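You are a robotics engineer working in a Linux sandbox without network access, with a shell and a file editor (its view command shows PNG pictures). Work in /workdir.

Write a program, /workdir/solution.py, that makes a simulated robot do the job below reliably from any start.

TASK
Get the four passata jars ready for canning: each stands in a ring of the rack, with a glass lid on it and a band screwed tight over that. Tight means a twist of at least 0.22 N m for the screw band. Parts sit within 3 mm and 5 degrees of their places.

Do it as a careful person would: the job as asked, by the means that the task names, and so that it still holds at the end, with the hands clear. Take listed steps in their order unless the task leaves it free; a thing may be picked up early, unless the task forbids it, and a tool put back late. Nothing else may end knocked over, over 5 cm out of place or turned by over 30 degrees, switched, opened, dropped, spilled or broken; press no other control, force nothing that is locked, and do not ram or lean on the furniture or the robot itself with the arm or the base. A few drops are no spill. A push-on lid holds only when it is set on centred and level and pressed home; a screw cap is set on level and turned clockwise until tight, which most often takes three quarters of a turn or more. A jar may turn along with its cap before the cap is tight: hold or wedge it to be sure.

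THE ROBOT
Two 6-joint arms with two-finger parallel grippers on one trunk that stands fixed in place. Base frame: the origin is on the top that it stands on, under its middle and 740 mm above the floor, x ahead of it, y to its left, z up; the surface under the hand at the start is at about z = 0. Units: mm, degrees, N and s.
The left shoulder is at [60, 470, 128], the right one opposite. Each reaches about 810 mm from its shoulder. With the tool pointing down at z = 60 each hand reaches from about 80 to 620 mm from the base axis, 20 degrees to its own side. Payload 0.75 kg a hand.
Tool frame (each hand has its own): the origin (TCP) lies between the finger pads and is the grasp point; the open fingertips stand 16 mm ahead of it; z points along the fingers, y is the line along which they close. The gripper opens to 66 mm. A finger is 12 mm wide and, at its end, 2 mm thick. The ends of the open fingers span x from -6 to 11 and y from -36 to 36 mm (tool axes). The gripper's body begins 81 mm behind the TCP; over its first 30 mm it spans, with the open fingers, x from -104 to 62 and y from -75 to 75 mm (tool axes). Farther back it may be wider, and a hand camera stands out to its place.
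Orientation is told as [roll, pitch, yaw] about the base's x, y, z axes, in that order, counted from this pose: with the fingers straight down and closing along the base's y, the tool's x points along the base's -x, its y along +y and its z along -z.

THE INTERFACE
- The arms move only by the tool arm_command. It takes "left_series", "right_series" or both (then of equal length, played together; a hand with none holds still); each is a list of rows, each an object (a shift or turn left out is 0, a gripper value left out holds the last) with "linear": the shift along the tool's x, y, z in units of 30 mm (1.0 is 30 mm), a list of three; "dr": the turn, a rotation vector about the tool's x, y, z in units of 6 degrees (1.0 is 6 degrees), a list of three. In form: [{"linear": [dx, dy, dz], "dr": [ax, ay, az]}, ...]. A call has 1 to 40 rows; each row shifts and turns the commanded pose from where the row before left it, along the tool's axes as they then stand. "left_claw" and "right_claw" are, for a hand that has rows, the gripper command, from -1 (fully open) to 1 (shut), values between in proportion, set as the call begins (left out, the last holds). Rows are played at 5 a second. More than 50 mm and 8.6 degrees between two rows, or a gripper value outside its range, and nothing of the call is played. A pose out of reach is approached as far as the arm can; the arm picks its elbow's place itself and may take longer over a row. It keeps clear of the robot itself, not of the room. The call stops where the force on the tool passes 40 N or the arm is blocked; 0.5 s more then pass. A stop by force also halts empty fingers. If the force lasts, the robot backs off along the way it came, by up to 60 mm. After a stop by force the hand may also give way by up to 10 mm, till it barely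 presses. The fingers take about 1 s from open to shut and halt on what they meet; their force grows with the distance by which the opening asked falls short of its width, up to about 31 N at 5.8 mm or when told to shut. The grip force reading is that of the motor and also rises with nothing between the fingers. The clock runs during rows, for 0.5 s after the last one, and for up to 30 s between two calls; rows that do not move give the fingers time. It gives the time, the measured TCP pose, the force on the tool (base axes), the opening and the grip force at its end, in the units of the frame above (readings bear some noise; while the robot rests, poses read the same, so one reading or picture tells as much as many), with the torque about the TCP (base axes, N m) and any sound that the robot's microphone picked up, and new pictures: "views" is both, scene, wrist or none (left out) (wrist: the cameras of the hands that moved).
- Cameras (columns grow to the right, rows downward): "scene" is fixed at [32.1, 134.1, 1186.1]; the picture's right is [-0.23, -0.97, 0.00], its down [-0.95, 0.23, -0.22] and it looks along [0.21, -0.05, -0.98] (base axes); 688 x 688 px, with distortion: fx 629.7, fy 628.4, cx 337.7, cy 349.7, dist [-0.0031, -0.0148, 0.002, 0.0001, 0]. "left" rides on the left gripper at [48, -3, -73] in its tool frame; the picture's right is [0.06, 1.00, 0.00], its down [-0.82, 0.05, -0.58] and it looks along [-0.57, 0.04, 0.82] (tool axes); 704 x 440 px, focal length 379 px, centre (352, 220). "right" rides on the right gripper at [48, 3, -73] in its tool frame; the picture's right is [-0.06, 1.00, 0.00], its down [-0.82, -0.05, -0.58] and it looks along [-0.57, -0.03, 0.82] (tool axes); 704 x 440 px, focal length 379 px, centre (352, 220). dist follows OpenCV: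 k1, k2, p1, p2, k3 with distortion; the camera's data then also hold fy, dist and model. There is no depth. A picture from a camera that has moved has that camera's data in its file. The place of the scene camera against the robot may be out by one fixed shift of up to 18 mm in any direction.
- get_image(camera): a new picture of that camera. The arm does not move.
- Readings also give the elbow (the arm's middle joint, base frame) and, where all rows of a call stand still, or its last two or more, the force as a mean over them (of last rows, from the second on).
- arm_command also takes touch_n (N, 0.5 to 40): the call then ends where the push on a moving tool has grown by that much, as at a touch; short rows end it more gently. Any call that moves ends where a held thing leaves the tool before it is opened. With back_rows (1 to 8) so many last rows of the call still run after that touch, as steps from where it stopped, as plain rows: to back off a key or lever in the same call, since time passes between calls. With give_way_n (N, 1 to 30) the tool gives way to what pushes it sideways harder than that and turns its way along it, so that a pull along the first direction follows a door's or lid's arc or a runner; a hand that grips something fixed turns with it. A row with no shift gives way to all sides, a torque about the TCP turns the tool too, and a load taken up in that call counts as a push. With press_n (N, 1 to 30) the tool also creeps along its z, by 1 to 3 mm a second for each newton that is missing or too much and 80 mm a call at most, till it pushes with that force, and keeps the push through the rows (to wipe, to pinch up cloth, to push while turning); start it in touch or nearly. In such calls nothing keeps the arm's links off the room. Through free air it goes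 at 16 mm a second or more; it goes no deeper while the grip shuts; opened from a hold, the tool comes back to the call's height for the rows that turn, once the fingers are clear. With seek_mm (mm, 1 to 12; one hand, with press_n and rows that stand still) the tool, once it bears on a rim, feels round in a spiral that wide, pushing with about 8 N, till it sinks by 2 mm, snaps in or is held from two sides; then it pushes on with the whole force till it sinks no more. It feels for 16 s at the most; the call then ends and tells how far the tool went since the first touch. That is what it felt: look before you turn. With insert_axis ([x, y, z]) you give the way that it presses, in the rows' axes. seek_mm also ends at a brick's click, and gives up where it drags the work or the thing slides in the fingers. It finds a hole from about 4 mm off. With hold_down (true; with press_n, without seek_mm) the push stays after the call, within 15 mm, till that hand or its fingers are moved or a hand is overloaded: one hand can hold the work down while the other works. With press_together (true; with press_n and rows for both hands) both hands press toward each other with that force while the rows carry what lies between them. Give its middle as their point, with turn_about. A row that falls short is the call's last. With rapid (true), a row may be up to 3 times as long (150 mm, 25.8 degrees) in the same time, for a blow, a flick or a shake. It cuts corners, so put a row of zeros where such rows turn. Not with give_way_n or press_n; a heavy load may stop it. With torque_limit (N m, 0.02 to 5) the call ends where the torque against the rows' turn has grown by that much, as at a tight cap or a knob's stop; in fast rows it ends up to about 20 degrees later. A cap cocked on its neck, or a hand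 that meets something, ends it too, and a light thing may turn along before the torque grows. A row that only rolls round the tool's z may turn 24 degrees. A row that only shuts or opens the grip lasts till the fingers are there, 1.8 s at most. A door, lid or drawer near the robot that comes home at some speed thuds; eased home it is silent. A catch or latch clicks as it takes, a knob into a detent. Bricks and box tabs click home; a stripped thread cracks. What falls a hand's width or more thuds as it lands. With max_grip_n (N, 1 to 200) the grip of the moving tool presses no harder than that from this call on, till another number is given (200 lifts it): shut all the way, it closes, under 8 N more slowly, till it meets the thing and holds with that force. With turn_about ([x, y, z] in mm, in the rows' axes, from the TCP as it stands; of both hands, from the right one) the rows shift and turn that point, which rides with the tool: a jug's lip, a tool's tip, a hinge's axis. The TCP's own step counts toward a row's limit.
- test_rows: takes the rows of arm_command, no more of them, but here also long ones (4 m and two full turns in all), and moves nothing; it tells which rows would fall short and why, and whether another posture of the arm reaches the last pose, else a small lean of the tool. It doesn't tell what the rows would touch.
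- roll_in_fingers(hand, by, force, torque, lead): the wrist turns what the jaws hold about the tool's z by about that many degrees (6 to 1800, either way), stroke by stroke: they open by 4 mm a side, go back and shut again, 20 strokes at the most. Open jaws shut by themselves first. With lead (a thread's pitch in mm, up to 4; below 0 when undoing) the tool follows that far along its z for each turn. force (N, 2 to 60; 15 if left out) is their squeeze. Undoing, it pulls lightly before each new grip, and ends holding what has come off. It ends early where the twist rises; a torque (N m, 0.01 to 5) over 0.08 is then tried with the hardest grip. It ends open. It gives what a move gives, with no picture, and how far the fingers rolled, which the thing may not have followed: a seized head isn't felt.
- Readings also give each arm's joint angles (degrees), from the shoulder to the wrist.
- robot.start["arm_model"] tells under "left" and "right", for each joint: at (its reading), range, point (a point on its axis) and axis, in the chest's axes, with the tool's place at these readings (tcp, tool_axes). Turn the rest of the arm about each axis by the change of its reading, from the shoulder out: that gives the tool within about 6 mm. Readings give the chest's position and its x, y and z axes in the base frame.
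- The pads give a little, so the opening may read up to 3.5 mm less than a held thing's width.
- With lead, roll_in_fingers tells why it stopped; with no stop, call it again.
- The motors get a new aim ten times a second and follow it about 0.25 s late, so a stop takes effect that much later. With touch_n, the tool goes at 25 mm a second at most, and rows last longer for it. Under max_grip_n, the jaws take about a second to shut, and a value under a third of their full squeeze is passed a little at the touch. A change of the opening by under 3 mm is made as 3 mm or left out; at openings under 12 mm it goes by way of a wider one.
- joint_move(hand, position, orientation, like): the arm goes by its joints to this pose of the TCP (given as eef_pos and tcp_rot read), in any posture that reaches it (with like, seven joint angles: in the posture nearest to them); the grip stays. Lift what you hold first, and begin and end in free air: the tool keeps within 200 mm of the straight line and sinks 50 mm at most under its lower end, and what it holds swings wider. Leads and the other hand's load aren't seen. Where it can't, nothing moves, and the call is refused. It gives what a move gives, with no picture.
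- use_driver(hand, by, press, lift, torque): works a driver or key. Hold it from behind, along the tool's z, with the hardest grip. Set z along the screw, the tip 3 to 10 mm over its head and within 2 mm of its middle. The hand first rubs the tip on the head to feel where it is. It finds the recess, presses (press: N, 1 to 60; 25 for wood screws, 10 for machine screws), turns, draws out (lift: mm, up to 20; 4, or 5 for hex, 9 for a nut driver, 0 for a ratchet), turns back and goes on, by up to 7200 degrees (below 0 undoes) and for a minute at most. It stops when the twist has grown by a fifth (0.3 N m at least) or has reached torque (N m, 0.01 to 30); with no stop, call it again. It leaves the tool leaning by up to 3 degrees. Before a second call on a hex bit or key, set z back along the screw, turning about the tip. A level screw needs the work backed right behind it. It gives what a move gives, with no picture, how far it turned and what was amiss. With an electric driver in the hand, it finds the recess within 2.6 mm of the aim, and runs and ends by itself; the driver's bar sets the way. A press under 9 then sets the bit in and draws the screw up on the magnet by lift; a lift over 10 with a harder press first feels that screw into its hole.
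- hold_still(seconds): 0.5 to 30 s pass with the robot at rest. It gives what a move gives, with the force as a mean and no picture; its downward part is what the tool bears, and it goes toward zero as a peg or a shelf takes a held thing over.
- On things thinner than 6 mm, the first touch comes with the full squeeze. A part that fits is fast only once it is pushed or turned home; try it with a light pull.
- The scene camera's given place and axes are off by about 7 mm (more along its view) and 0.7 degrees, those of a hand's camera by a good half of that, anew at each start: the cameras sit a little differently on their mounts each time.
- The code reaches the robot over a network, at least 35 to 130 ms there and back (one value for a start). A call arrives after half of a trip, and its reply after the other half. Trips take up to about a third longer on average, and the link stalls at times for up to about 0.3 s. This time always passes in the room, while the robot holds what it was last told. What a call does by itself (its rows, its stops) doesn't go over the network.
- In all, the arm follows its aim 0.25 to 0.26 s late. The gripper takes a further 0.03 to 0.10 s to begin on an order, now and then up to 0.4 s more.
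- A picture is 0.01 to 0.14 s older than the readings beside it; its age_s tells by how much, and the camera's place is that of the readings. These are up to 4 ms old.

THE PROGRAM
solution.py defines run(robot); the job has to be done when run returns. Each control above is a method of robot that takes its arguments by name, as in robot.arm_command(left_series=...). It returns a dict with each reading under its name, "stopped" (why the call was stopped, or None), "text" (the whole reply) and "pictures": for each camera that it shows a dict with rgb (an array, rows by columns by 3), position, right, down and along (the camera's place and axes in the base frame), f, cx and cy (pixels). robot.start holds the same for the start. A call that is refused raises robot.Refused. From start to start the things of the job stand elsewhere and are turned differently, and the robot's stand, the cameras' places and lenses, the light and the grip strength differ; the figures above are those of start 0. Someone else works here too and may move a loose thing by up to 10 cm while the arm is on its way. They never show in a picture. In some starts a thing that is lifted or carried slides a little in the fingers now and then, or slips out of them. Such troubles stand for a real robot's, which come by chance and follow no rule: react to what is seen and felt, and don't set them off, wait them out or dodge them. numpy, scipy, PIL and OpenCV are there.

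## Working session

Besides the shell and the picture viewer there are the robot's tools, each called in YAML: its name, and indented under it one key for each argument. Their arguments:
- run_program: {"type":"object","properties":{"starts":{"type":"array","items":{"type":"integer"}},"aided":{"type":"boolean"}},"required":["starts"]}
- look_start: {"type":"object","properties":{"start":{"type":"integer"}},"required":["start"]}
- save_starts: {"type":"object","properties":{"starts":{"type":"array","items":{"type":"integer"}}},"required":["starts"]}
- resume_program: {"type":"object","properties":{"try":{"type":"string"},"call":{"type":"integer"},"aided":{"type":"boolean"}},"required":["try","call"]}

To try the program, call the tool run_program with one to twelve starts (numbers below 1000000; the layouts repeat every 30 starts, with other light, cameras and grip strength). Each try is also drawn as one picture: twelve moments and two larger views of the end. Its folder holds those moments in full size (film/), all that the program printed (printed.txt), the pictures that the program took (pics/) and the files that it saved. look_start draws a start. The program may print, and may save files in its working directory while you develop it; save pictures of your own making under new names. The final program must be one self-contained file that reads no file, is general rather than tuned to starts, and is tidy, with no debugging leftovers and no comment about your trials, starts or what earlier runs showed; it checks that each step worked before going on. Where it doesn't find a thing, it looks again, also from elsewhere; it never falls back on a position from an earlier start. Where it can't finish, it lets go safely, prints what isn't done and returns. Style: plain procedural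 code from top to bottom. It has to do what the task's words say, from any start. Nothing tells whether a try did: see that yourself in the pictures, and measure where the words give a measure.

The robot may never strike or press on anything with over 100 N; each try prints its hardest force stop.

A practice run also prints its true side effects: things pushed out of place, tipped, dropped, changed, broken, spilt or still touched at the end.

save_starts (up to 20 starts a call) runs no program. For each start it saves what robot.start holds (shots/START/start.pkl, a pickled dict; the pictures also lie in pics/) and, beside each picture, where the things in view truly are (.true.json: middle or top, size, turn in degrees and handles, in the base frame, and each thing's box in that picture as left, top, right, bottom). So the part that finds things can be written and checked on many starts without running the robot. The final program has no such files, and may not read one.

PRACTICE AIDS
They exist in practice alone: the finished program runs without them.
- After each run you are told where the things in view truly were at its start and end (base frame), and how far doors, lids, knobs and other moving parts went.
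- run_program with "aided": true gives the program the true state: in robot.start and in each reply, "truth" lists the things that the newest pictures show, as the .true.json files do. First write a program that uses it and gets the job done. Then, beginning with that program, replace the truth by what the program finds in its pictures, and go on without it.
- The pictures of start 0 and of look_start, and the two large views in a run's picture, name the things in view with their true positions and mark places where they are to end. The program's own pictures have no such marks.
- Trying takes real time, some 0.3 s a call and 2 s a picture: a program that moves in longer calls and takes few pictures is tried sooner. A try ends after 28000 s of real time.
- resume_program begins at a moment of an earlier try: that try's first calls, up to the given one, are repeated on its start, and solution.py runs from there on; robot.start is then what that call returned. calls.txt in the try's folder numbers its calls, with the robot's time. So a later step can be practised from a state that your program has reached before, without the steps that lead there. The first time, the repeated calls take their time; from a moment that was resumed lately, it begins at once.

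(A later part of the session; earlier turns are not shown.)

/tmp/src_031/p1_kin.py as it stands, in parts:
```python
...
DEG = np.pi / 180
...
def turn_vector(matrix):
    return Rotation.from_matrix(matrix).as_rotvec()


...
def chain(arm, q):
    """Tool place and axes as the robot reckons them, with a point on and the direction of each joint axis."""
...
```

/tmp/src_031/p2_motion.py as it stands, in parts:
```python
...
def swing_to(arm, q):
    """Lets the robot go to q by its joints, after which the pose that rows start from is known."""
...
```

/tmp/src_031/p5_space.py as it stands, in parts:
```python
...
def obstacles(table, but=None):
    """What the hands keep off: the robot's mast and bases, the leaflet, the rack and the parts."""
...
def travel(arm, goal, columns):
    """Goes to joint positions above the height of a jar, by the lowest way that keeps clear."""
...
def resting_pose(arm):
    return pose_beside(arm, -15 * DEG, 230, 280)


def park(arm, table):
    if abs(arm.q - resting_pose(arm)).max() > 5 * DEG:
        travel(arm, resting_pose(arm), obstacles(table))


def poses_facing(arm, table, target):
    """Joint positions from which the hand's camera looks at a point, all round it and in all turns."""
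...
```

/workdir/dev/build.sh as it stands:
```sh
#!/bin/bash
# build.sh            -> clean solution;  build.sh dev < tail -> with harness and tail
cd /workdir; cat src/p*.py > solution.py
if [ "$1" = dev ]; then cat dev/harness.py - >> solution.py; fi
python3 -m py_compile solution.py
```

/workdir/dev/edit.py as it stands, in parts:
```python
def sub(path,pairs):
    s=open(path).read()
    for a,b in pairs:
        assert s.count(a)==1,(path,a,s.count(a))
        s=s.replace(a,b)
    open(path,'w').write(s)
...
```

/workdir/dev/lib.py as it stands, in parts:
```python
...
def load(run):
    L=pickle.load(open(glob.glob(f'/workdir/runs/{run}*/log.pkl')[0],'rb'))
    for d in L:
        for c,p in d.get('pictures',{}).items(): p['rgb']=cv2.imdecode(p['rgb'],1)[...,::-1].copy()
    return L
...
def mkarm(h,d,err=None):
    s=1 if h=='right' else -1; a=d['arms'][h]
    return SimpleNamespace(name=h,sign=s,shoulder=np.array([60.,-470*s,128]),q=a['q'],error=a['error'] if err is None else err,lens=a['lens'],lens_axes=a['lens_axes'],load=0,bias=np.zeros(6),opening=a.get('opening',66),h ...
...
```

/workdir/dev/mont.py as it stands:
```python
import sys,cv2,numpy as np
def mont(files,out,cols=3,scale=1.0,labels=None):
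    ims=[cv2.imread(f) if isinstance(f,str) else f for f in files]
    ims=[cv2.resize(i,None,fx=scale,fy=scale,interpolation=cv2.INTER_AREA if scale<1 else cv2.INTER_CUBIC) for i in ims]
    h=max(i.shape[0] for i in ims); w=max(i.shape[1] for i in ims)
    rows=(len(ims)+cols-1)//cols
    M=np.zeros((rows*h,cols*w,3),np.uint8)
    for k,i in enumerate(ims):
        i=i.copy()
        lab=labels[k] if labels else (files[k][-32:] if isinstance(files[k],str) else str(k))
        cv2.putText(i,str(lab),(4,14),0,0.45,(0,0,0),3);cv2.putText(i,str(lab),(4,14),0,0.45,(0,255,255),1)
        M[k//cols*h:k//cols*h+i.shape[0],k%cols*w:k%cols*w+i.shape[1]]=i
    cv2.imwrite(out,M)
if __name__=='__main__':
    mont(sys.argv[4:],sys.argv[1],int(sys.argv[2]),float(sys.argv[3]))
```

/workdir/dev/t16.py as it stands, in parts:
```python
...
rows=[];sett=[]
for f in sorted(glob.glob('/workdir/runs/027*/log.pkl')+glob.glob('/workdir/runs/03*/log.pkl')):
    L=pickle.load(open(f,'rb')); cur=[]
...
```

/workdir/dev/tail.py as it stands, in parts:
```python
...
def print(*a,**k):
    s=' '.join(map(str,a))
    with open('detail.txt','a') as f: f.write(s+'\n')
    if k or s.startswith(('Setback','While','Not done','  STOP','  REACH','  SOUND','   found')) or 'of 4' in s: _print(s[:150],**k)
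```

```bash
cd /workdir/dev; cat > t17.py <<'E'
from lib import *
for run in sys.argv[1:]:
    L=pickle.load(open(glob.glob(f'/workdir/runs/{run}*/log.pkl')[0],'rb'))
    for j,h in enumerate(('left','right')):
        X=[];Y=[];J=[d['n'] for d in L if d['call']=='joint_move' and d['hand']==h]
        for d in L:
            if 'goal' in d and d['hand']==h and any(s in d['stack'][:5] for s in ('step_to','travel')):
                a=mkarm(h,d); b=d['arms'][h]['bias']; A,B=chain(a,d['q']),chain(a,d['goal']-b)
                X.append(d['n']); Y.append(np.r_[A[0]-B[0],turn_vector(A[1]@B[1].T)/DEG])
        X=np.array(X);Y=np.array(Y); print(run,h,'joint moves',J)
        for lo in range(0,1000,125):
            m=(X>=lo)&(X<lo+125)
            if m.sum()>3: print('   ',lo,m.sum(),np.median(Y[m],0).round(1))
E
python3 t17.py 031_start83 030_start70 031_start72
```

```text
031_start83 left joint moves [2, 230, 248, 430, 451, 743, 763, 918, 938]
    0 36 [ 0.  -0.1  0.3  0.1  0.1 -0. ]
    125 6 [ 0.1 -0.4 -0.1  0.1 -0.2 -0.2]
    250 23 [-0.8  0.4 -1.5  0.1  0.2 -0.1]
    375 17 [ 0.6  0.  -1.5  0.1  0.1  0.1]
    500 21 [-0.3 -0.2 -2.   0.1  0.2  0. ]
    625 4 [-0.5  0.1 -1.1  0.1 -0.1 -0.2]
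    750 15 [ 0.4 -0.1 -0.9  0.2  0.  -0.1]
    875 19 [-0.2  0.5 -1.1  0.1  0.1  0. ]
031_start83 right joint moves [5]
    0 25 [-0.1  0.2  0.7 -0.   0.   0. ]
    125 35 [-0.7 -0.9 -1.7 -0.2 -0.1  0. ]
    250 27 [-1.1 -1.  -2.4 -0.2 -0.1 -0.1]
    375 28 [-1.4 -2.5 -3.5 -0.3 -0.2  0.1]
    500 44 [-1.7 -1.7  0.2 -0.1 -0.3  0.1]
    625 54 [-0.8 -2.  -2.7 -0.1 -0.2  0.1]
    750 29 [-0.6 -2.8 -2.8 -0.2 -0.1 -0. ]
    875 24 [-0.  -2.7 -3.9 -0.2 -0.2 -0.1]
030_start70 left joint moves [2, 235, 250, 442, 460, 643, 659, 839, 858]
    0 35 [ 0.3 -1.2 -0.   0.1 -0.1  0. ]
    125 5 [-0.7 -0.4 -1.2  0.2  0.   0.1]
    250 17 [ 0.   0.6 -1.4  0.1 -0.1  0.1]
    375 17 [ 0.1  0.5 -1.4  0.3 -0.1 -0. ]
    500 15 [ 0.  -0.1 -1.   0.3 -0.1  0. ]
    625 27 [-0.3  0.6 -1.6  0.1 -0.   0. ]
    750 4 [-0.1  0.6 -0.2  0.1  0.1  0.1]
    875 12 [-0.4  0.7 -1.7  0.2  0.1  0.1]
030_start70 right joint moves [5]
    0 25 [ 0.7 -0.8 -0.4  0.1  0.   0. ]
    125 42 [ 0.3 -1.1 -0.   0.   0.1  0.1]
    250 33 [ 0.3 -1.2 -0.9  0.   0.2  0.2]
    375 32 [-1.1 -1.5 -1.2 -0.1  0.3  0.2]
    500 35 [-1.8 -1.7 -1.   0.1  0.3  0.2]
    625 22 [-2.6 -2.7 -1.9 -0.   0.3  0.1]
    750 41 [-2.  -4.  -1.6 -0.2  0.3  0.1]
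031_start72 left joint moves [2, 430, 452, 630, 648, 835, 854]
    0 31 [ 0.1 -0.4 -0.1  0.  -0.1  0. ]
    125 47 [ 2.2 -1.   0.1  0.1 -0.2  0.2]
    250 26 [ 4.2 -0.2 -1.1  0.2 -0.1  0.3]
    375 17 [ 0.4 -0.5 -0.7  0.2  0.1 -0. ]
    500 13 [ 0.2 -0.1 -1.4  0.2  0.1  0.1]
    625 27 [-0.   0.1 -0.9  0.2  0.  -0.1]
    750 7 [ 0.1  0.2 -0.8  0.1  0.   0.1]
    875 12 [-0.2 -0.  -1.7  0.3  0.1  0.1]
031_start72 right joint moves [5, 242, 259]
    0 25 [ 0.4  0.4  0.9 -0.1  0.1  0.2]
    125 4 [-0.6 -1.1  1.2  0.1  0.2 -0.1]
    250 21 [ 0.  -0.8 -0.5 -0.1  0.   0.2]
    375 23 [ 0.6  0.1 -1.5 -0.2 -0.   0.1]
    500 37 [ 0.9  0.3 -2.  -0.1  0.1  0.1]
    625 20 [-0.1  0.2 -2.3 -0.2  0.2  0.1]
    750 36 [ 0.3  1.  -2.3 -0.1  0.1  0.1]
```

```bash
cd /workdir; python3 - <<'E'
import sys; sys.path.insert(0,'dev')
from edit import *
sub('src/p5_space.py',[('''def park(arm, table):
    if abs(arm.q - resting_pose(arm)).max() > 5 * DEG:
        travel(arm, resting_pose(arm), obstacles(table))
''','''def park(arm, table):
    """Brings an arm to rest. The joint move at the end clears the drift that rows add up to."""
    if abs(arm.q - resting_pose(arm)).max() > 5 * DEG:
        travel(arm, resting_pose(arm), obstacles(table))
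        swing_to(arm, resting_pose(arm))
''')])
E
grep -n "park(" src/*.py; python3 - <<'E'
import pickle,glob,numpy as np
L=pickle.load(open('/workdir/runs/031_start72/log.pkl','rb'))
for i,d in enumerate(L):
    if d['call']=='joint_move': print(d['n'],d['hand'],d['stack'][:3],round(d['time']-[x for x in L[:i] if 'time' in x][-1]['time'],1),np.round(np.array(d[d['hand']+'_eef_pos'])-[x for x in L[:i] if d['hand']+'_eef_pos' in x][-1][d['hand']+'_eef_pos'],1))
E
```

```text
src/p5_space.py:125:def park(arm, table):
src/p5_space.py:201:            park(arm, table)
src/p5_space.py:214:    park(arm, table)
src/p6_survey.py:17:    park(arm, table)
src/p7_carry.py:55:    park(nearest, table)
src/p7_carry.py:159:    park(arms[arm is arms[0]], table)
src/p8_job.py:286:    park(other, table)
src/p9_run.py:76:    park(arms[arm is arms[0]], table)
src/p9_run.py:116:                park(arm, table)
2 left ['swing_to', 'play', 'follow'] 0.9 [-0.1  0.   0. ]
5 right ['swing_to', 'play', 'follow'] 0.8 [0. 0. 0.]
242 right ['swing_to', 'tighten', 'advance'] 3.3 [148.1 -42.  325.4]
259 right ['swing_to', 'withdraw_holder', 'tighten'] 3.4 [-146.5   42.6 -327.4]
430 left ['swing_to', 'tighten', 'advance'] 3.3 [145.3  38.  328.6]
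452 left ['swing_to', 'withdraw_holder', 'tighten'] 3.4 [-146.2  -37.5 -328.5]
630 left ['swing_to', 'tighten', 'advance'] 3.4 [144.3  35.9 328.7]
648 left ['swing_to', 'withdraw_holder', 'tighten'] 3.4 [-144.6  -37.8 -329.5]
835 left ['swing_to', 'tighten', 'advance'] 3.4 [144.8  37.3 328.6]
854 left ['swing_to', 'withdraw_holder', 'tighten'] 3.4 [-145.6  -38.  -329.1]
```

```bash
cd /workdir; dev/build.sh dev < dev/tail.py; rm -rf /tmp/src_032; cp -r src /tmp/src_032
```

```text
(no output)
```

run_program:
  starts: [84,85,86,87,88,89,90,91,92,93,94,113]

```text
start 84: the program ran to its end; ended at 1955 s after 923 calls; force stops 0; side effects: none; picture: runs/032_start84/film.png
truly, at the start (base frame, mm): canning rack middle [349.0, 59.0, 31.0], turned 174.0 degrees; passata jar middle [156.0, 135.0, 48.0], turned 164.0 degrees; glass lid middle [253.0, -121.0, 8.0], turned 116.0 degrees; passata jar middle [238.0, 254.0, 48.0], turned -77.0 degrees; glass lid middle [419.0, -275.0, 8.0], turned -168.0 degrees; passata jar middle [383.0, 338.0, 48.0], turned 32.0 degrees; glass lid middle [139.0, 51.0, 8.0], turned -9.0 degrees; passata jar middle [265.0, 546.0, 48.0], turned 88.0 degrees; glass lid middle [218.0, -245.0, 8.0], turned -144.0 degrees; screw band middle [136.0, -86.0, 11.0], turned 104.0 degrees; screw band middle [187.0, -371.0, 11.0], turned 70.0 degrees; screw band middle [341.0, -231.0, 11.0], turned 168.0 degrees; screw band middle [420.0, -167.0, 11.0], turned -81.0 degrees; canner load leaflet middle [605.0, 144.0, 133.0], turned -95.0 degrees
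truly, at the end (base frame, mm): canning rack middle [349.0, 59.0, 31.0], turned 174.0 degrees; passata jar middle [391.0, 7.0, 54.0], turned -88.0 degrees; glass lid middle [300.0, 17.0, 102.0], turned -129.0 degrees; passata jar middle [299.0, 17.0, 54.0], turned -7.0 degrees; glass lid middle [310.0, 108.0, 102.0], turned -24.0 degrees; passata jar middle [401.0, 99.0, 54.0], turned 95.0 degrees; glass lid middle [391.0, 7.0, 102.0], turned 65.0 degrees; passata jar middle [309.0, 108.0, 54.0], turned 82.0 degrees; glass lid middle [400.0, 100.0, 102.0], turned -2.0 degrees; screw band middle [391.0, 7.0, 98.0], turned 8.0 degrees; screw band middle [309.0, 108.0, 98.0], turned 16.0 degrees; screw band middle [299.0, 17.0, 98.0], turned 140.0 degrees; screw band middle [401.0, 99.0, 98.0], turned -127.0 degrees; canner pot middle [595.0, 585.0, 80.0], turned -90.0 degrees
Setback: a lid is not where it was
   found again lid [190.0, 73.0, 16.0] False True t 326.4 
4 of 4 jars stand closed in the rack.

start 85: the program ran to its end; ended at 1949 s after 904 calls; force stops 0; side effects: none; picture: runs/032_start85/film.png
truly, at the start (base frame, mm): canning rack middle [321.0, 32.0, 31.0], turned -178.0 degrees; passata jar middle [448.0, 203.0, 48.0], turned 149.0 degrees; glass lid middle [79.0, -90.0, 8.0], turned 132.0 degrees; passata jar middle [89.0, 302.0, 48.0], turned -148.0 degrees; glass lid middle [169.0, -90.0, 8.0], turned -84.0 degrees; passata jar middle [408.0, 408.0, 48.0], turned 61.0 degrees; glass lid middle [257.0, -186.0, 8.0], turned -73.0 degrees; passata jar middle [344.0, 274.0, 48.0], turned -47.0 degrees; glass lid middle [306.0, -329.0, 8.0], turned -29.0 degrees; screw band middle [558.0, -258.0, 11.0], turned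 -19.0 degrees; screw band middle [92.0, -226.0, 11.0], turned -40.0 degrees; screw band middle [320.0, -493.0, 11.0], turned -93.0 degrees; screw band middle [393.0, -207.0, 11.0], turned 139.0 degrees; canner load leaflet middle [599.0, 35.0, 133.0], turned -90.0 degrees
truly, at the end (base frame, mm): canning rack middle [388.0, 26.0, 31.0], turned -178.0 degrees; passata jar middle [343.0, -21.0, 54.0], turned 162.0 degrees; glass lid middle [432.0, 75.0, 102.0], turned -130.0 degrees; passata jar middle [437.0, -18.0, 54.0], turned -82.0 degrees; glass lid middle [438.0, -18.0, 102.0], turned -9.0 degrees; passata jar middle [341.0, 69.0, 54.0], turned 100.0 degrees; glass lid middle [343.0, -22.0, 102.0], turned -7.0 degrees; passata jar middle [432.0, 74.0, 54.0], turned -1.0 degrees; glass lid middle [342.0, 70.0, 102.0], turned 129.0 degrees; screw band middle [343.0, -21.0, 98.0], turned -21.0 degrees; screw band middle [437.0, -18.0, 98.0], turned 178.0 degrees; screw band middle [341.0, 69.0, 98.0], turned -88.0 degrees; screw band middle [432.0, 74.0, 98.0], turned 83.0 degrees; canner pot middle [595.0, 485.0, 80.0], turned -90.0 degrees
4 of 4 jars stand closed in the rack.

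start 86: the program ran to its end; ended at 2096 s after 985 calls; force stops 0; side effects: none; picture: runs/032_start86/film.png
truly, at the start (base frame, mm): canning rack middle [361.0, 71.0, 31.0], turned 89.0 degrees; passata jar middle [348.0, 418.0, 48.0], turned -180.0 degrees; glass lid middle [281.0, -355.0, 8.0], turned 41.0 degrees; passata jar middle [348.0, 246.0, 48.0], turned 15.0 degrees; glass lid middle [418.0, -485.0, 8.0], turned -22.0 degrees; passata jar middle [199.0, 159.0, 48.0], turned 142.0 degrees; glass lid middle [263.0, -438.0, 8.0], turned -148.0 degrees; passata jar middle [399.0, 335.0, 48.0], turned 132.0 degrees; glass lid middle [294.0, -210.0, 8.0], turned -83.0 degrees; screw band middle [415.0, -175.0, 11.0], turned 100.0 degrees; screw band middle [152.0, -102.0, 11.0], turned -105.0 degrees; screw band middle [292.0, -115.0, 11.0], turned 117.0 degrees; screw band middle [457.0, -283.0, 11.0], turned -115.0 degrees; canner load leaflet middle [601.0, 31.0, 133.0], turned -94.0 degrees
truly, at the end (base frame, mm): canning rack middle [361.0, 71.0, 31.0], turned 89.0 degrees; passata jar middle [316.0, 117.0, 54.0], turned -150.0 degrees; glass lid middle [313.0, 25.0, 102.0], turned 174.0 degrees; passata jar middle [314.0, 26.0, 54.0], turned 77.0 degrees; glass lid middle [316.0, 117.0, 102.0], turned 161.0 degrees; passata jar middle [406.0, 24.0, 54.0], turned -127.0 degrees; glass lid middle [406.0, 117.0, 102.0], turned 28.0 degrees; passata jar middle [407.0, 118.0, 54.0], turned 175.0 degrees; glass lid middle [407.0, 25.0, 102.0], turned 57.0 degrees; screw band middle [407.0, 118.0, 98.0], turned -16.0 degrees; screw band middle [406.0, 24.0, 98.0], turned 148.0 degrees; screw band middle [314.0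, 26.0, 98.0], turned 55.0 degrees; screw band middle [316.0, 117.0, 98.0], turned -175.0 degrees; canner pot middle [595.0, 485.0, 80.0], turned -90.0 degrees
  STOP t 264.1 call 118 ['play', 'follow', 'follow', 'move', 'travel', 'go_to'] stopped in row 6 (left hand): the held thing left the tool; the comman
Setback: the left arm was stopped: stopped in row 6 (left hand): the held thing left the tool; the commanded pose is now the measured one
   found again jar [201.4, 155.0, 95.0] False True t 291.3 
Setback: a lid is not where it was
   found again lid [289.0, -482.0, 16.0] False True t 1184.3 
Setback: a band sits askew
4 of 4 jars stand closed in the rack.

start 87: the program ran to its end; ended at 1988 s after 925 calls; force stops 0; side effects: none; picture: runs/032_start87/film.png
truly, at the start (base frame, mm): canning rack middle [333.0, 84.0, 31.0], turned -90.0 degrees; passata jar middle [284.0, 282.0, 48.0], turned -98.0 degrees; glass lid middle [172.0, -180.0, 8.0], turned 48.0 degrees; passata jar middle [154.0, 107.0, 48.0], turned 25.0 degrees; glass lid middle [120.0, -33.0, 8.0], turned 13.0 degrees; passata jar middle [28.0, 121.0, 48.0], turned -75.0 degrees; glass lid middle [238.0, -387.0, 8.0], turned 72.0 degrees; passata jar middle [190.0, 299.0, 48.0], turned 103.0 degrees; glass lid middle [418.0, -104.0, 8.0], turned -167.0 degrees; screw band middle [286.0, -111.0, 11.0], turned 120.0 degrees; screw band middle [337.0, -405.0, 11.0], turned 67.0 degrees; screw band middle [325.0, -289.0, 11.0], turned 177.0 degrees; screw band middle [174.0, -268.0, 11.0], turned 24.0 degrees; canner load leaflet middle [613.0, 57.0, 133.0], turned -93.0 degrees
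truly, at the end (base frame, mm): canning rack middle [333.0, 84.0, 31.0], turned -90.0 degrees; passata jar middle [287.0, 128.0, 54.0], turned -11.0 degrees; glass lid middle [288.0, 36.0, 102.0], turned 161.0 degrees; passata jar middle [380.0, 37.0, 54.0], turned 113.0 degrees; glass lid middle [380.0, 37.0, 102.0], turned 137.0 degrees; passata jar middle [288.0, 36.0, 54.0], turned 24.0 degrees; glass lid middle [286.0, 128.0, 102.0], turned -111.0 degrees; passata jar middle [379.0, 129.0, 54.0], turned -170.0 degrees; glass lid middle [379.0, 128.0, 102.0], turned -21.0 degrees; screw band middle [380.0, 37.0, 98.0], turned 39.0 degrees; screw band middle [287.0, 128.0, 98.0], turned 58.0 degrees; screw band middle [379.0, 129.0, 98.0], turned 132.0 degrees; screw band middle [288.0, 36.0, 98.0], turned -48.0 degrees; canner pot middle [595.0, 485.0, 80.0], turned -90.0 degrees
  STOP t 615.4 call 283 ['play', 'follow', 'follow', 'move', 'lift', 'g'] stopped in row 7 (left hand): the held thing left the tool; the commanded po
Setback: the left arm was stopped: stopped in row 7 (left hand): the held thing left the tool; the commanded pose is now the measured one
   found again band [186.6, 13.4, 103.0] False True t 649.0 
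Setback: a lid is not where it was
   found again lid [157.0, -128.0, 16.0] False True t 788.9 
4 of 4 jars stand closed in the rack.

start 88: the program ran to its end; ended at 1870 s after 908 calls; force stops 0; side effects: none; picture: runs/032_start88/film.png
truly, at the start (base frame, mm): canning rack middle [367.0, 148.0, 31.0], turned 177.0 degrees; passata jar middle [293.0, 401.0, 48.0], turned -104.0 degrees; glass lid middle [21.0, -170.0, 8.0], turned 57.0 degrees; passata jar middle [52.0, 279.0, 48.0], turned -75.0 degrees; glass lid middle [332.0, -405.0, 8.0], turned 141.0 degrees; passata jar middle [425.0, 327.0, 48.0], turned 31.0 degrees; glass lid middle [144.0, -85.0, 8.0], turned 53.0 degrees; passata jar middle [393.0, 522.0, 48.0], turned -171.0 degrees; glass lid middle [424.0, -58.0, 8.0], turned 72.0 degrees; screw band middle [329.0, -34.0, 11.0], turned -123.0 degrees; screw band middle [205.0, -260.0, 11.0], turned -84.0 degrees; screw band middle [139.0, 33.0, 11.0], turned 69.0 degrees; screw band middle [570.0, -281.0, 11.0], turned -123.0 degrees; canner load leaflet middle [601.0, 118.0, 133.0], turned -87.0 degrees
truly, at the end (base frame, mm): canning rack middle [367.0, 148.0, 31.0], turned 177.0 degrees; passata jar middle [416.0, 192.0, 54.0], turned -66.0 degrees; glass lid middle [319.0, 104.0, 102.0], turned 125.0 degrees; passata jar middle [409.0, 100.0, 54.0], turned 31.0 degrees; glass lid middle [324.0, 195.0, 102.0], turned -50.0 degrees; passata jar middle [319.0, 104.0, 54.0], turned 76.0 degrees; glass lid middle [409.0, 100.0, 102.0], turned 129.0 degrees; passata jar middle [325.0, 196.0, 54.0], turned -151.0 degrees; glass lid middle [415.0, 192.0, 102.0], turned -179.0 degrees; screw band middle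 [409.0, 100.0, 98.0], turned -108.0 degrees; screw band middle [319.0, 104.0, 98.0], turned -158.0 degrees; screw band middle [416.0, 192.0, 98.0], turned -68.0 degrees; screw band middle [325.0, 196.0, 98.0], turned -160.0 degrees; canner pot middle [595.0, 585.0, 80.0], turned -90.0 degrees; oak stave middle [160.0, -870.0, 56.0], turned -90.0 degrees; oak stave middle [100.0, -870.0, 56.0], turned -90.0 degrees
4 of 4 jars stand closed in the rack.

start 89: the program ran to its end; ended at 1937 s after 948 calls; force stops 0; side effects: none; picture: runs/032_start89/film.png
truly, at the start (base frame, mm): canning rack middle [284.0, 120.0, 31.0], turned -90.0 degrees; passata jar middle [108.0, 196.0, 48.0], turned 97.0 degrees; glass lid middle [223.0, -48.0, 8.0], turned -12.0 degrees; passata jar middle [377.0, 568.0, 48.0], turned 174.0 degrees; glass lid middle [448.0, -79.0, 8.0], turned -59.0 degrees; passata jar middle [404.0, 316.0, 48.0], turned -78.0 degrees; glass lid middle [483.0, -240.0, 8.0], turned -11.0 degrees; passata jar middle [249.0, 313.0, 48.0], turned -91.0 degrees; glass lid middle [53.0, -325.0, 8.0], turned -110.0 degrees; screw band middle [25.0, -171.0, 11.0], turned -174.0 degrees; screw band middle [287.0, -155.0, 11.0], turned -21.0 degrees; screw band middle [223.0, -280.0, 11.0], turned -10.0 degrees; screw band middle [127.0, -37.0, 11.0], turned -146.0 degrees; canner load leaflet middle [609.0, 59.0, 133.0], turned -92.0 degrees
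truly, at the end (base frame, mm): canning rack middle [284.0, 120.0, 31.0], turned -90.0 degrees; passata jar middle [330.0, 74.0, 54.0], turned -175.0 degrees; glass lid middle [331.0, 74.0, 102.0], turned 84.0 degrees; passata jar middle [239.0, 166.0, 54.0], turned -166.0 degrees; glass lid middle [238.0, 73.0, 102.0], turned -35.0 degrees; passata jar middle [331.0, 166.0, 54.0], turned -20.0 degrees; glass lid middle [239.0, 166.0, 102.0], turned 169.0 degrees; passata jar middle [239.0, 73.0, 54.0], turned -18.0 degrees; glass lid middle [331.0, 166.0, 102.0], turned -12.0 degrees; screw band middle [331.0, 166.0, 98.0], turned 80.0 degrees; screw band middle [239.0, 73.0, 98.0], turned -71.0 degrees; screw band middle [239.0, 166.0, 98.0], turned -67.0 degrees; screw band middle [330.0, 74.0, 98.0], turned 98.0 degrees; canner pot middle [595.0, 585.0, 80.0], turned -90.0 degrees
4 of 4 jars stand closed in the rack.

start 90: the program ran to its end; ended at 1857 s after 886 calls; force stops 0; side effects: none; picture: runs/032_start90/film.png
truly, at the start (base frame, mm): canning rack middle [361.0, 135.0, 31.0], turned 178.0 degrees; passata jar middle [86.0, 275.0, 48.0], turned 53.0 degrees; glass lid middle [170.0, 164.0, 8.0], turned 170.0 degrees; passata jar middle [267.0, 479.0, 48.0], turned 45.0 degrees; glass lid middle [240.0, -216.0, 8.0], turned -88.0 degrees; passata jar middle [332.0, 365.0, 48.0], turned -52.0 degrees; glass lid middle [509.0, -377.0, 8.0], turned 156.0 degrees; passata jar middle [363.0, 453.0, 48.0], turned -83.0 degrees; glass lid middle [162.0, -254.0, 8.0], turned 100.0 degrees; screw band middle [118.0, 75.0, 11.0], turned -16.0 degrees; screw band middle [391.0, -145.0, 11.0], turned -100.0 degrees;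 screw band middle [259.0, -95.0, 11.0], turned 44.0 degrees; screw band middle [325.0, -227.0, 11.0], turned -65.0 degrees; canner load leaflet middle [597.0, 88.0, 133.0], turned -92.0 degrees
truly, at the end (base frame, mm): canning rack middle [361.0, 135.0, 31.0], turned 178.0 degrees; passata jar middle [406.0, 87.0, 54.0], turned 160.0 degrees; glass lid middle [406.0, 88.0, 102.0], turned -111.0 degrees; passata jar middle [409.0, 179.0, 54.0], turned 70.0 degrees; glass lid middle [314.0, 91.0, 102.0], turned 59.0 degrees; passata jar middle [314.0, 90.0, 54.0], turned -15.0 degrees; glass lid middle [317.0, 182.0, 102.0], turned -32.0 degrees; passata jar middle [317.0, 182.0, 54.0], turned -52.0 degrees; glass lid middle [410.0, 179.0, 102.0], turned -143.0 degrees; screw band middle [406.0, 87.0, 98.0], turned -103.0 degrees; screw band middle [409.0, 179.0, 98.0], turned -146.0 degrees; screw band middle [314.0, 90.0, 98.0], turned -45.0 degrees; screw band middle [317.0, 182.0, 98.0], turned -126.0 degrees; canner pot middle [595.0, 585.0, 80.0], turned -90.0 degrees; oak stave middle [160.0, -870.0, 56.0], turned -90.0 degrees; oak stave middle [100.0, -870.0, 56.0], turned -90.0 degrees
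4 of 4 jars stand closed in the rack.

start 91: the program ran to its end; ended at 1826 s after 880 calls; force stops 0; side effects: none; picture: runs/032_start91/film.png
truly, at the start (base frame, mm): canning rack middle [332.0, 124.0, 31.0], turned -96.0 degrees; passata jar middle [203.0, 347.0, 48.0], turned -178.0 degrees; glass lid middle [144.0, 127.0, 8.0], turned -87.0 degrees; passata jar middle [312.0, 438.0, 48.0], turned 108.0 degrees; glass lid middle [256.0, -192.0, 8.0], turned 81.0 degrees; passata jar middle [430.0, 296.0, 48.0], turned -32.0 degrees; glass lid middle [423.0, -401.0, 8.0], turned -35.0 degrees; passata jar middle [359.0, 533.0, 48.0], turned 100.0 degrees; glass lid middle [477.0, -212.0, 8.0], turned -160.0 degrees; screw band middle [325.0, -71.0, 11.0], turned 152.0 degrees; screw band middle [375.0, -254.0, 11.0], turned 154.0 degrees; screw band middle [98.0, -273.0, 11.0], turned 35.0 degrees; screw band middle [147.0, -175.0, 11.0], turned 12.0 degrees; canner load leaflet middle [598.0, 98.0, 133.0], turned -86.0 degrees
truly, at the end (base frame, mm): canning rack middle [332.0, 124.0, 31.0], turned -96.0 degrees; passata jar middle [374.0, 73.0, 54.0], turned -113.0 degrees; glass lid middle [373.0, 74.0, 102.0], turned 30.0 degrees; passata jar middle [384.0, 164.0, 54.0], turned 135.0 degrees; glass lid middle [282.0, 85.0, 102.0], turned -173.0 degrees; passata jar middle [283.0, 84.0, 54.0], turned 30.0 degrees; glass lid middle [293.0, 174.0, 102.0], turned 122.0 degrees; passata jar middle [292.0, 174.0, 54.0], turned 101.0 degrees; glass lid middle [383.0, 164.0, 102.0], turned -1.0 degrees; screw band middle [283.0, 84.0, 98.0], turned 85.0 degrees; screw band middle [292.0, 174.0, 98.0], turned 103.0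 degrees; screw band middle [384.0, 164.0, 98.0], turned -54.0 degrees; screw band middle [374.0, 73.0, 98.0], turned -99.0 degrees; canner pot middle [595.0, 585.0, 80.0], turned -90.0 degrees
4 of 4 jars stand closed in the rack.

start 92: the program ran to its end; ended at 1818 s after 891 calls; force stops 0; side effects: none; picture: runs/032_start92/film.png
truly, at the start (base frame, mm): canning rack middle [353.0, -89.0, 31.0], turned -78.0 degrees; passata jar middle [331.0, 114.0, 48.0], turned -100.0 degrees; glass lid middle [274.0, -479.0, 8.0], turned -14.0 degrees; passata jar middle [212.0, 276.0, 48.0], turned 31.0 degrees; glass lid middle [514.0, -587.0, 8.0], turned 27.0 degrees; passata jar middle [315.0, 238.0, 48.0], turned -37.0 degrees; glass lid middle [448.0, -423.0, 8.0], turned -65.0 degrees; passata jar middle [111.0, 44.0, 48.0], turned -152.0 degrees; glass lid middle [171.0, -85.0, 8.0], turned 4.0 degrees; screw band middle [65.0, -120.0, 11.0], turned -63.0 degrees; screw band middle [349.0, -607.0, 11.0], turned 173.0 degrees; screw band middle [241.0, -303.0, 11.0], turned -78.0 degrees; screw band middle [346.0, -279.0, 11.0], turned 39.0 degrees; canner pot middle [595.0, 385.0, 80.0], turned -90.0 degrees; canner load leaflet middle [615.0, -37.0, 133.0], turned -93.0 degrees
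truly, at the end (base frame, mm): canning rack middle [354.0, -88.0, 31.0], turned -78.0 degrees; passata jar middle [299.0, -52.0, 54.0], turned 67.0 degrees; passata jar middle [319.0, -142.0, 54.0], turned -39.0 degrees; glass lid middle [298.0, -52.0, 102.0], turned 66.0 degrees; passata jar middle [390.0, -33.0, 54.0], turned -97.0 degrees; glass lid middle [390.0, -33.0, 102.0], turned 41.0 degrees; screw band middle [390.0, -33.0, 98.0], turned 146.0 degrees; screw band middle [409.0, -123.0, 98.0], turned -173.0 degrees; screw band middle [299.0, -52.0, 98.0], turned -56.0 degrees; canner pot middle [595.0, 385.0, 80.0], turned -90.0 degrees
4 of 4 jars stand closed in the rack.

start 93: the program ran to its end; ended at 1935 s after 920 calls; force stops 0; side effects: none; picture: runs/032_start93/film.png
truly, at the start (base frame, mm): canning rack middle [369.0, 139.0, 31.0], turned -92.0 degrees; passata jar middle [252.0, 522.0, 48.0], turned 126.0 degrees; glass lid middle [409.0, -96.0, 8.0], turned 137.0 degrees; passata jar middle [156.0, 221.0, 48.0], turned -156.0 degrees; glass lid middle [155.0, 97.0, 8.0], turned -151.0 degrees; passata jar middle [376.0, 386.0, 48.0], turned 38.0 degrees; glass lid middle [184.0, -290.0, 8.0], turned 167.0 degrees; passata jar middle [380.0, 568.0, 48.0], turned 147.0 degrees; glass lid middle [66.0, -96.0, 8.0], turned -145.0 degrees; screw band middle [326.0, -56.0, 11.0], turned 80.0 degrees; screw band middle [297.0, -195.0, 11.0], turned 30.0 degrees; screw band middle [227.0, -78.0, 11.0], turned 112.0 degrees; screw band middle [563.0, -246.0, 11.0], turned 19.0 degrees; canner load leaflet middle [593.0, 90.0, 133.0], turned -88.0 degrees
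truly, at the end (base frame, mm): canning rack middle [369.0, 139.0, 31.0], turned -92.0 degrees; passata jar middle [323.0, 94.0, 54.0], turned 121.0 degrees; glass lid middle [323.0, 93.0, 102.0], turned -93.0 degrees; passata jar middle [414.0, 91.0, 54.0], turned -59.0 degrees; glass lid middle [414.0, 91.0, 102.0], turned -47.0 degrees; passata jar middle [418.0, 183.0, 54.0], turned 96.0 degrees; glass lid middle [326.0, 186.0, 102.0], turned -74.0 degrees; passata jar middle [326.0, 186.0, 54.0], turned 149.0 degrees; glass lid middle [418.0, 184.0, 102.0], turned -13.0 degrees; screw band middle [418.0, 183.0, 98.0], turned 51.0 degrees; screw band middle [323.0, 94.0, 98.0], turned -41.0 degrees; screw band middle [414.0, 91.0, 98.0], turned 28.0 degrees; screw band middle [326.0, 186.0, 98.0], turned -17.0 degrees; canner pot middle [595.0, 585.0, 80.0], turned -90.0 degrees; oak stave middle [160.0, -870.0, 56.0], turned -90.0 degrees
Setback: a lid is not where it was
   found again lid [355.0, -179.0, 16.0] False True t 1136.4 
4 of 4 jars stand closed in the rack.

start 94: the program ran to its end; ended at 1816 s after 893 calls; force stops 0; side effects: none; picture: runs/032_start94/film.png
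truly, at the start (base frame, mm): canning rack middle [302.0, 39.0, 31.0], turned -88.0 degrees; passata jar middle [140.0, 165.0, 48.0], turned -96.0 degrees; glass lid middle [138.0, -328.0, 8.0], turned 132.0 degrees; passata jar middle [335.0, 334.0, 48.0], turned -24.0 degrees; glass lid middle [114.0, -144.0, 8.0], turned -160.0 degrees; passata jar middle [403.0, 219.0, 48.0], turned -144.0 degrees; glass lid middle [206.0, -228.0, 8.0], turned -97.0 degrees; passata jar middle [203.0, 329.0, 48.0], turned -12.0 degrees; glass lid middle [464.0, -312.0, 8.0], turned 35.0 degrees; screw band middle [245.0, -138.0, 11.0], turned -63.0 degrees; screw band middle [382.0, -166.0, 11.0], turned -4.0 degrees; screw band middle [323.0, -256.0, 11.0], turned 78.0 degrees; screw band middle [395.0, -409.0, 11.0], turned -116.0 degrees; canner load leaflet middle [608.0, 36.0, 133.0], turned -95.0 degrees
truly, at the end (base frame, mm): canning rack middle [301.0, 39.0, 31.0], turned -89.0 degrees; passata jar middle [348.0, -5.0, 54.0], turned -56.0 degrees; glass lid middle [346.0, 86.0, 102.0], turned -119.0 degrees; passata jar middle [255.0, 83.0, 54.0], turned 24.0 degrees; glass lid middle [348.0, -5.0, 102.0], turned -114.0 degrees; passata jar middle [346.0, 86.0, 54.0], turned -96.0 degrees; glass lid middle [256.0, -9.0, 102.0], turned 31.0 degrees; passata jar middle [256.0, -9.0, 54.0], turned 60.0 degrees; glass lid middle [254.0, 83.0, 102.0], turned -170.0 degrees; screw band middle [348.0, -5.0, 98.0], turned 177.0 degrees; screw band middle [256.0, -9.0, 98.0], turned -64.0 degrees; screw band middle [346.0, 86.0, 98.0], turned 22.0 degrees; screw band middle [255.0, 83.0, 98.0], turned -126.0 degrees; canner pot middle [595.0, 485.0, 80.0], turned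 -90.0 degrees
4 of 4 jars stand closed in the rack.

start 113: the program ran to its end; ended at 1908 s after 922 calls; force stops 0; side effects: none; picture: runs/032_start113/film.png
truly, at the start (base frame, mm): canning rack middle [279.0, 149.0, 31.0], turned -99.0 degrees; passata jar middle [320.0, 533.0, 48.0], turned 156.0 degrees; glass lid middle [433.0, -68.0, 8.0], turned 86.0 degrees; passata jar middle [209.0, 327.0, 48.0], turned 159.0 degrees; glass lid middle [464.0, -290.0, 8.0], turned 44.0 degrees; passata jar middle [413.0, 326.0, 48.0], turned 157.0 degrees; glass lid middle [69.0, -120.0, 8.0], turned -40.0 degrees; passata jar middle [358.0, 424.0, 48.0], turned 59.0 degrees; glass lid middle [81.0, -242.0, 8.0], turned 80.0 degrees; screw band middle [408.0, -145.0, 11.0], turned -162.0 degrees; screw band middle [264.0, -252.0, 11.0], turned -20.0 degrees; screw band middle [282.0, -137.0, 11.0], turned 7.0 degrees; screw band middle [292.0, -361.0, 11.0], turned -155.0 degrees; canner load leaflet middle [592.0, 121.0, 133.0], turned -87.0 degrees
truly, at the end (base frame, mm): canning rack middle [280.0, 149.0, 31.0], turned -99.0 degrees; passata jar middle [243.0, 201.0, 54.0], turned 164.0 degrees; glass lid middle [334.0, 186.0, 102.0], turned 163.0 degrees; passata jar middle [318.0, 94.0, 54.0], turned -153.0 degrees; glass lid middle [243.0, 201.0, 102.0], turned -164.0 degrees; passata jar middle [226.0, 109.0, 54.0], turned -164.0 degrees; glass lid middle [318.0, 95.0, 102.0], turned 46.0 degrees; passata jar middle [334.0, 186.0, 54.0], turned 84.0 degrees; glass lid middle [227.0, 110.0, 102.0], turned 170.0 degrees; screw band middle [334.0, 186.0, 98.0], turned 145.0 degrees; screw band middle [226.0, 109.0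, 98.0], turned -91.0 degrees; screw band middle [318.0, 94.0, 98.0], turned -73.0 degrees; screw band middle [243.0, 201.0, 98.0], turned 155.0 degrees; canner pot middle [595.0, 585.0, 80.0], turned -90.0 degrees
4 of 4 jars stand closed in the rack.
```

View /workdir/runs/032_start92/film.png

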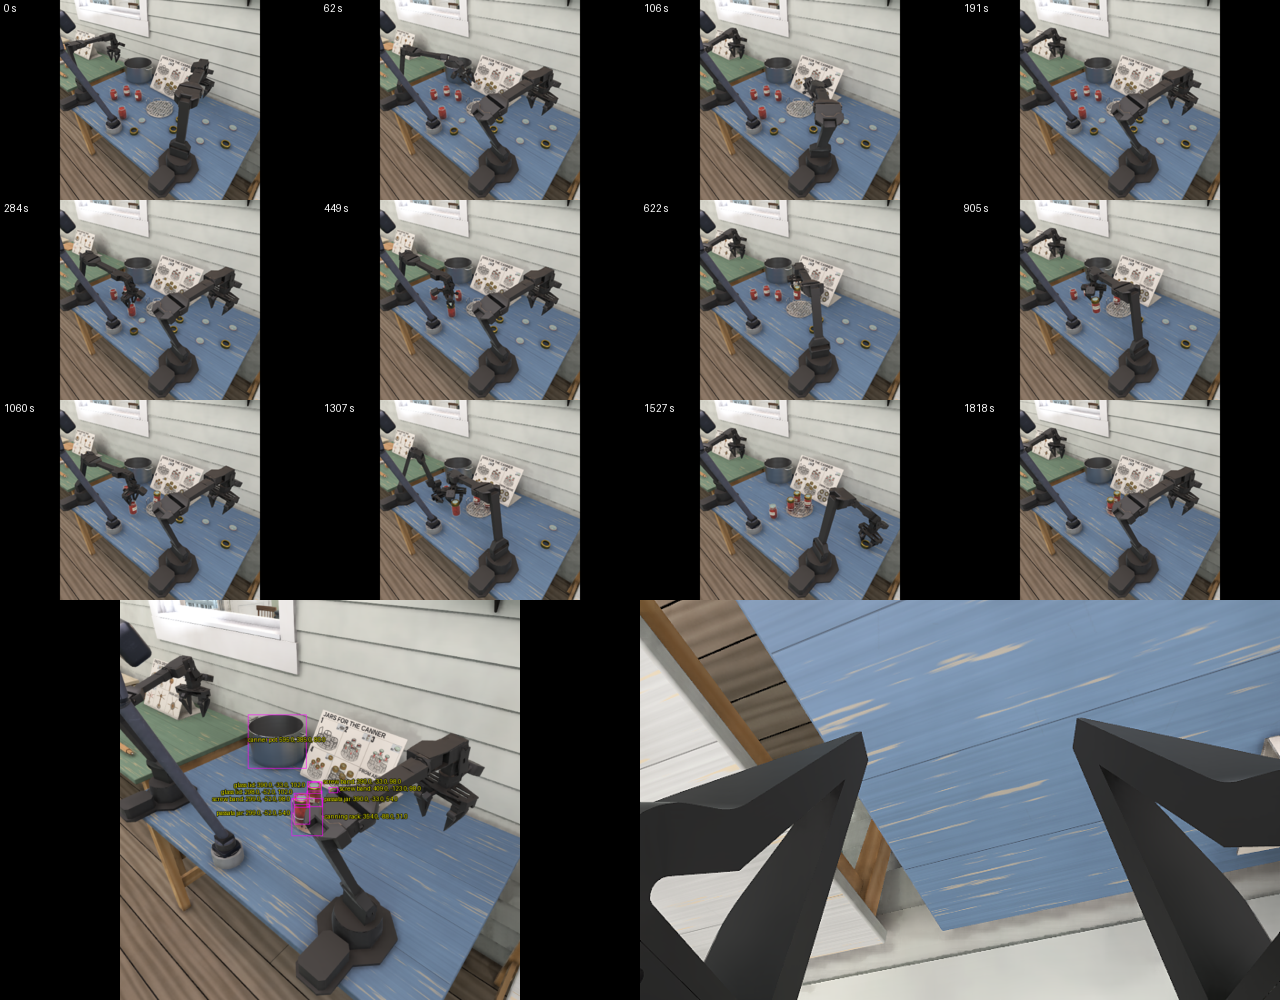

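```bash
cd /workdir; grep -B10 -A14 "askew" runs/032_start86/detail.txt | cut -c1-170; echo; tail -12 runs/032_start92/detail.txt; ls runs/032_start92 runs/032_start92/film; python3 - <<'E'
import glob,re,collections
C=collections.Counter()
for f in sorted(glob.glob('runs/032*/detail.txt')):
    seq=[]
    for l in open(f):
        if l.startswith('   lower'): seq.append(l.strip())
        elif l.startswith('t ') and 'call' in l:
            st=l.split()[4]
            if st in('lidded','banded','racked','placed'):
                C[st,len(seq)]+=1
                if len(seq)>1: print(f.split('/')[1],st); [print('     ',s) for s in seq]
            seq=[]
print(sorted(C.items()))
E
cd dev; sed -i "s#glob.glob('/workdir/runs/027\*/log.pkl')+glob.glob('/workdir/runs/03\*/log.pkl')#glob.glob('/workdir/runs/%s*/log.pkl'%sys.argv[1])#" t16.py; python3 t16.py 032; python3 t17.py 032_start113 | tail -9
```

```text
   hold unsure 616 band
   hold unsure 621 band
   hold unsure 623 band
   lower 623 band over 5.4 lean 0.7 off [-1.4, 1.1] Fz 9.2
   hold unsure 626 band
   hold unsure 629 band
   hold unsure 634 band
   hold unsure 636 band
   lower 636 band over -2.5 lean 0.7 off [-1.4, -0.3] Fz -0.6
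   measure 641 band loose [141.6, -8.7, 113.5] ([-6.0, -0.5], 0.81)
Setback: a band sits askew
   measure 647 band loose [141.6, -13.0, 110.0] ([-2.3, -27.4], 1.0)
   measure 649 band loose [141.8, -12.9, 110.3] ([-2.2, -27.5], 0.97)
   take l band lean 27 gap 52.0
   hold 655 band [0.9, -0.5, -4.5] 1.4
   lower 665 band over 1.2 lean 1.2 off [-2.7, -0.7] Fz 5.5
t 1400.6 call 671 banded [140.2, -0.2, 108.8]
t 1527.1 call 715 screwed [140.3, -5.3, 103.0]
   twist True [(0.17, -0.15), (0.43, -0.38), (0.55, -0.48)] 3 52.7
   lower 752 band over -0.1 lean 1.0 off [2.8, -1.1] Fz -0.3
t 1613.8 call 756 tight [142.3, -2.9, 103.0]
   take l band lean 0 gap 51.7
   lower 785 band over 0.1 lean 0.7 off [-0.4, 0.5] Fz -3.0
t 1684.0 call 791 racked [402.0, 123.4, 110.1]
   take l jar lean 0 gap 46.6

t 1511.6 call 746 lidded [161.3, -6.5, 104.3]
   take r band lean 0 gap 53.0
   lower 766 band over 0.7 lean 0.6 off [-2.2, 0.3] Fz 7.4
t 1560.0 call 772 banded [160.3, -6.5, 109.3]
t 1673.1 call 813 screwed [156.5, -8.6, 102.8]
   twist True [(0.19, -0.12), (0.4, -0.33), (0.49, -0.41)] 3 51.9
   lower 850 band over 0.2 lean 0.8 off [1.7, -0.3] Fz 1.7
t 1755.9 call 854 tight [158.0, -7.6, 103.0]
   take r band lean 0 gap 53.0
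   lower 880 band over -0.1 lean 0.3 off [-2.1, -0.2] Fz 4.6
t 1806.9 call 886 racked [315.1, -140.4, 109.2]
4 of 4 jars stand closed in the rack.
runs/032_start92:
calls.txt
detail.txt
film
film.png
log.pkl
pics
printed.txt
solution.py

runs/032_start92/film:
00_0s.png
01_62s.png
02_106s.png
03_191s.png
04_284s.png
05_449s.png
06_622s.png
07_905s.png
08_1060s.png
09_1307s.png
10_1527s.png
11_1818s.png
032_start113 banded
      lower 770 band over 4.8 lean 4.9 off [-4.2, -0.5] Fz 9.4
      lower 783 band over 0.5 lean 0.1 off [-2.0, -0.1] Fz 5.3
032_start86 banded
      lower 597 band over 6.2 lean 0.3 off [-1.3, 0.5] Fz 8.6
      lower 610 band over -3.8 lean 0.0 off [1.2, 3.7] Fz 0.4
      lower 623 band over 5.4 lean 0.7 off [-1.4, 1.1] Fz 9.2
      lower 636 band over -2.5 lean 0.7 off [-1.4, -0.3] Fz -0.6
      lower 665 band over 1.2 lean 1.2 off [-2.7, -0.7] Fz 5.5
032_start94 banded
      lower 370 band over 1.9 lean 7.8 off [-4.0, -0.1] Fz 7.2
      lower 383 band over 0.2 lean 0.1 off [-2.5, 0.3] Fz 4.9
[(('banded', 1), 45), (('banded', 2), 2), (('banded', 5), 1), (('lidded', 1), 48), (('placed', 1), 48), (('racked', 1), 48)]
032_start85 340 [49.7  7.   4.7  0.5]
032_start86 186 [42.5  7.   2.3  0.6]
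032_start93 163 [42.3  6.   0.5  0.4]
39 42 2 [ 0.48  2.18 -0.17 -0.1   0.04  0.06  0.01  0.14] sd [0.08 2.23] | settle 0  
42 46 13 [ 0.18  0.14  0.01 -0.05 -0.01  0.09 -0.37  0.24] sd [1.18 2.86] | settle 2 [6.5  1.38 0.52] [7.  2.3 0.6]
46 50 11 [ 0.22  0.49 -0.09  0.08 -0.07  0.06 -0.05  0.06] sd [1.36 3.08] | settle 2 [4.5  3.07 0.36] [7.  4.7 0.5]
50 60 90 [ 0.2  -1.29  0.15 -0.02 -0.01  0.27  0.   -0.  ] sd [1.14 3.01] | settle 11 [2.   1.19 0.38] [3.  1.6 0.7]
60 80 1432 [-0.04  0.05 -0.01  0.01  0.01  0.09  0.06  0.03] sd [0.98 1.59] | settle 220 [1.96 0.98 0.28] [5.  2.3 0.9]
80 120 519 [ 0.06 -0.06  0.01 -0.    0.    0.09  0.06  0.03] sd [1.02 1.4 ] | settle 148 [1.86 0.99 0.31] [4.  2.2 1. ]
120 150 278 [ 0.03  0.19  0.01 -0.01 -0.02  0.13  0.04  0.01] sd [1.01 1.16] | settle 97 [1.84 0.96 0.35] [5.  2.4 1. ]
150 175 7 [ 0.68 -0.35  0.23 -0.06 -0.18  0.07  0.16  0.05] sd [1.8  1.08] | settle 3 [1.33 0.86 0.34] [2.  1.3 0.7]
    875 14 [-0.5  0.4 -0.3  0.2  0.1 -0.1]
032_start113 right joint moves [6, 8, 47, 111, 273, 470, 667, 883]
    0 25 [ 0.1  0.5  0.3 -0.1 -0.   0. ]
    125 38 [ 1.3 -0.5 -0.8 -0.1 -0.   0. ]
    250 23 [ 0.1  0.1 -0.8 -0.1  0.  -0. ]
    375 28 [-1.4 -0.5 -1.6 -0.2 -0.  -0.1]
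    500 37 [ 0.5 -0.4 -0.2 -0.1 -0.1 -0. ]
    625 16 [-0.6  0.1 -0.7 -0.2 -0.   0. ]
    750 39 [ 0.2 -0.1 -0.9 -0.2 -0.1  0. ]
```

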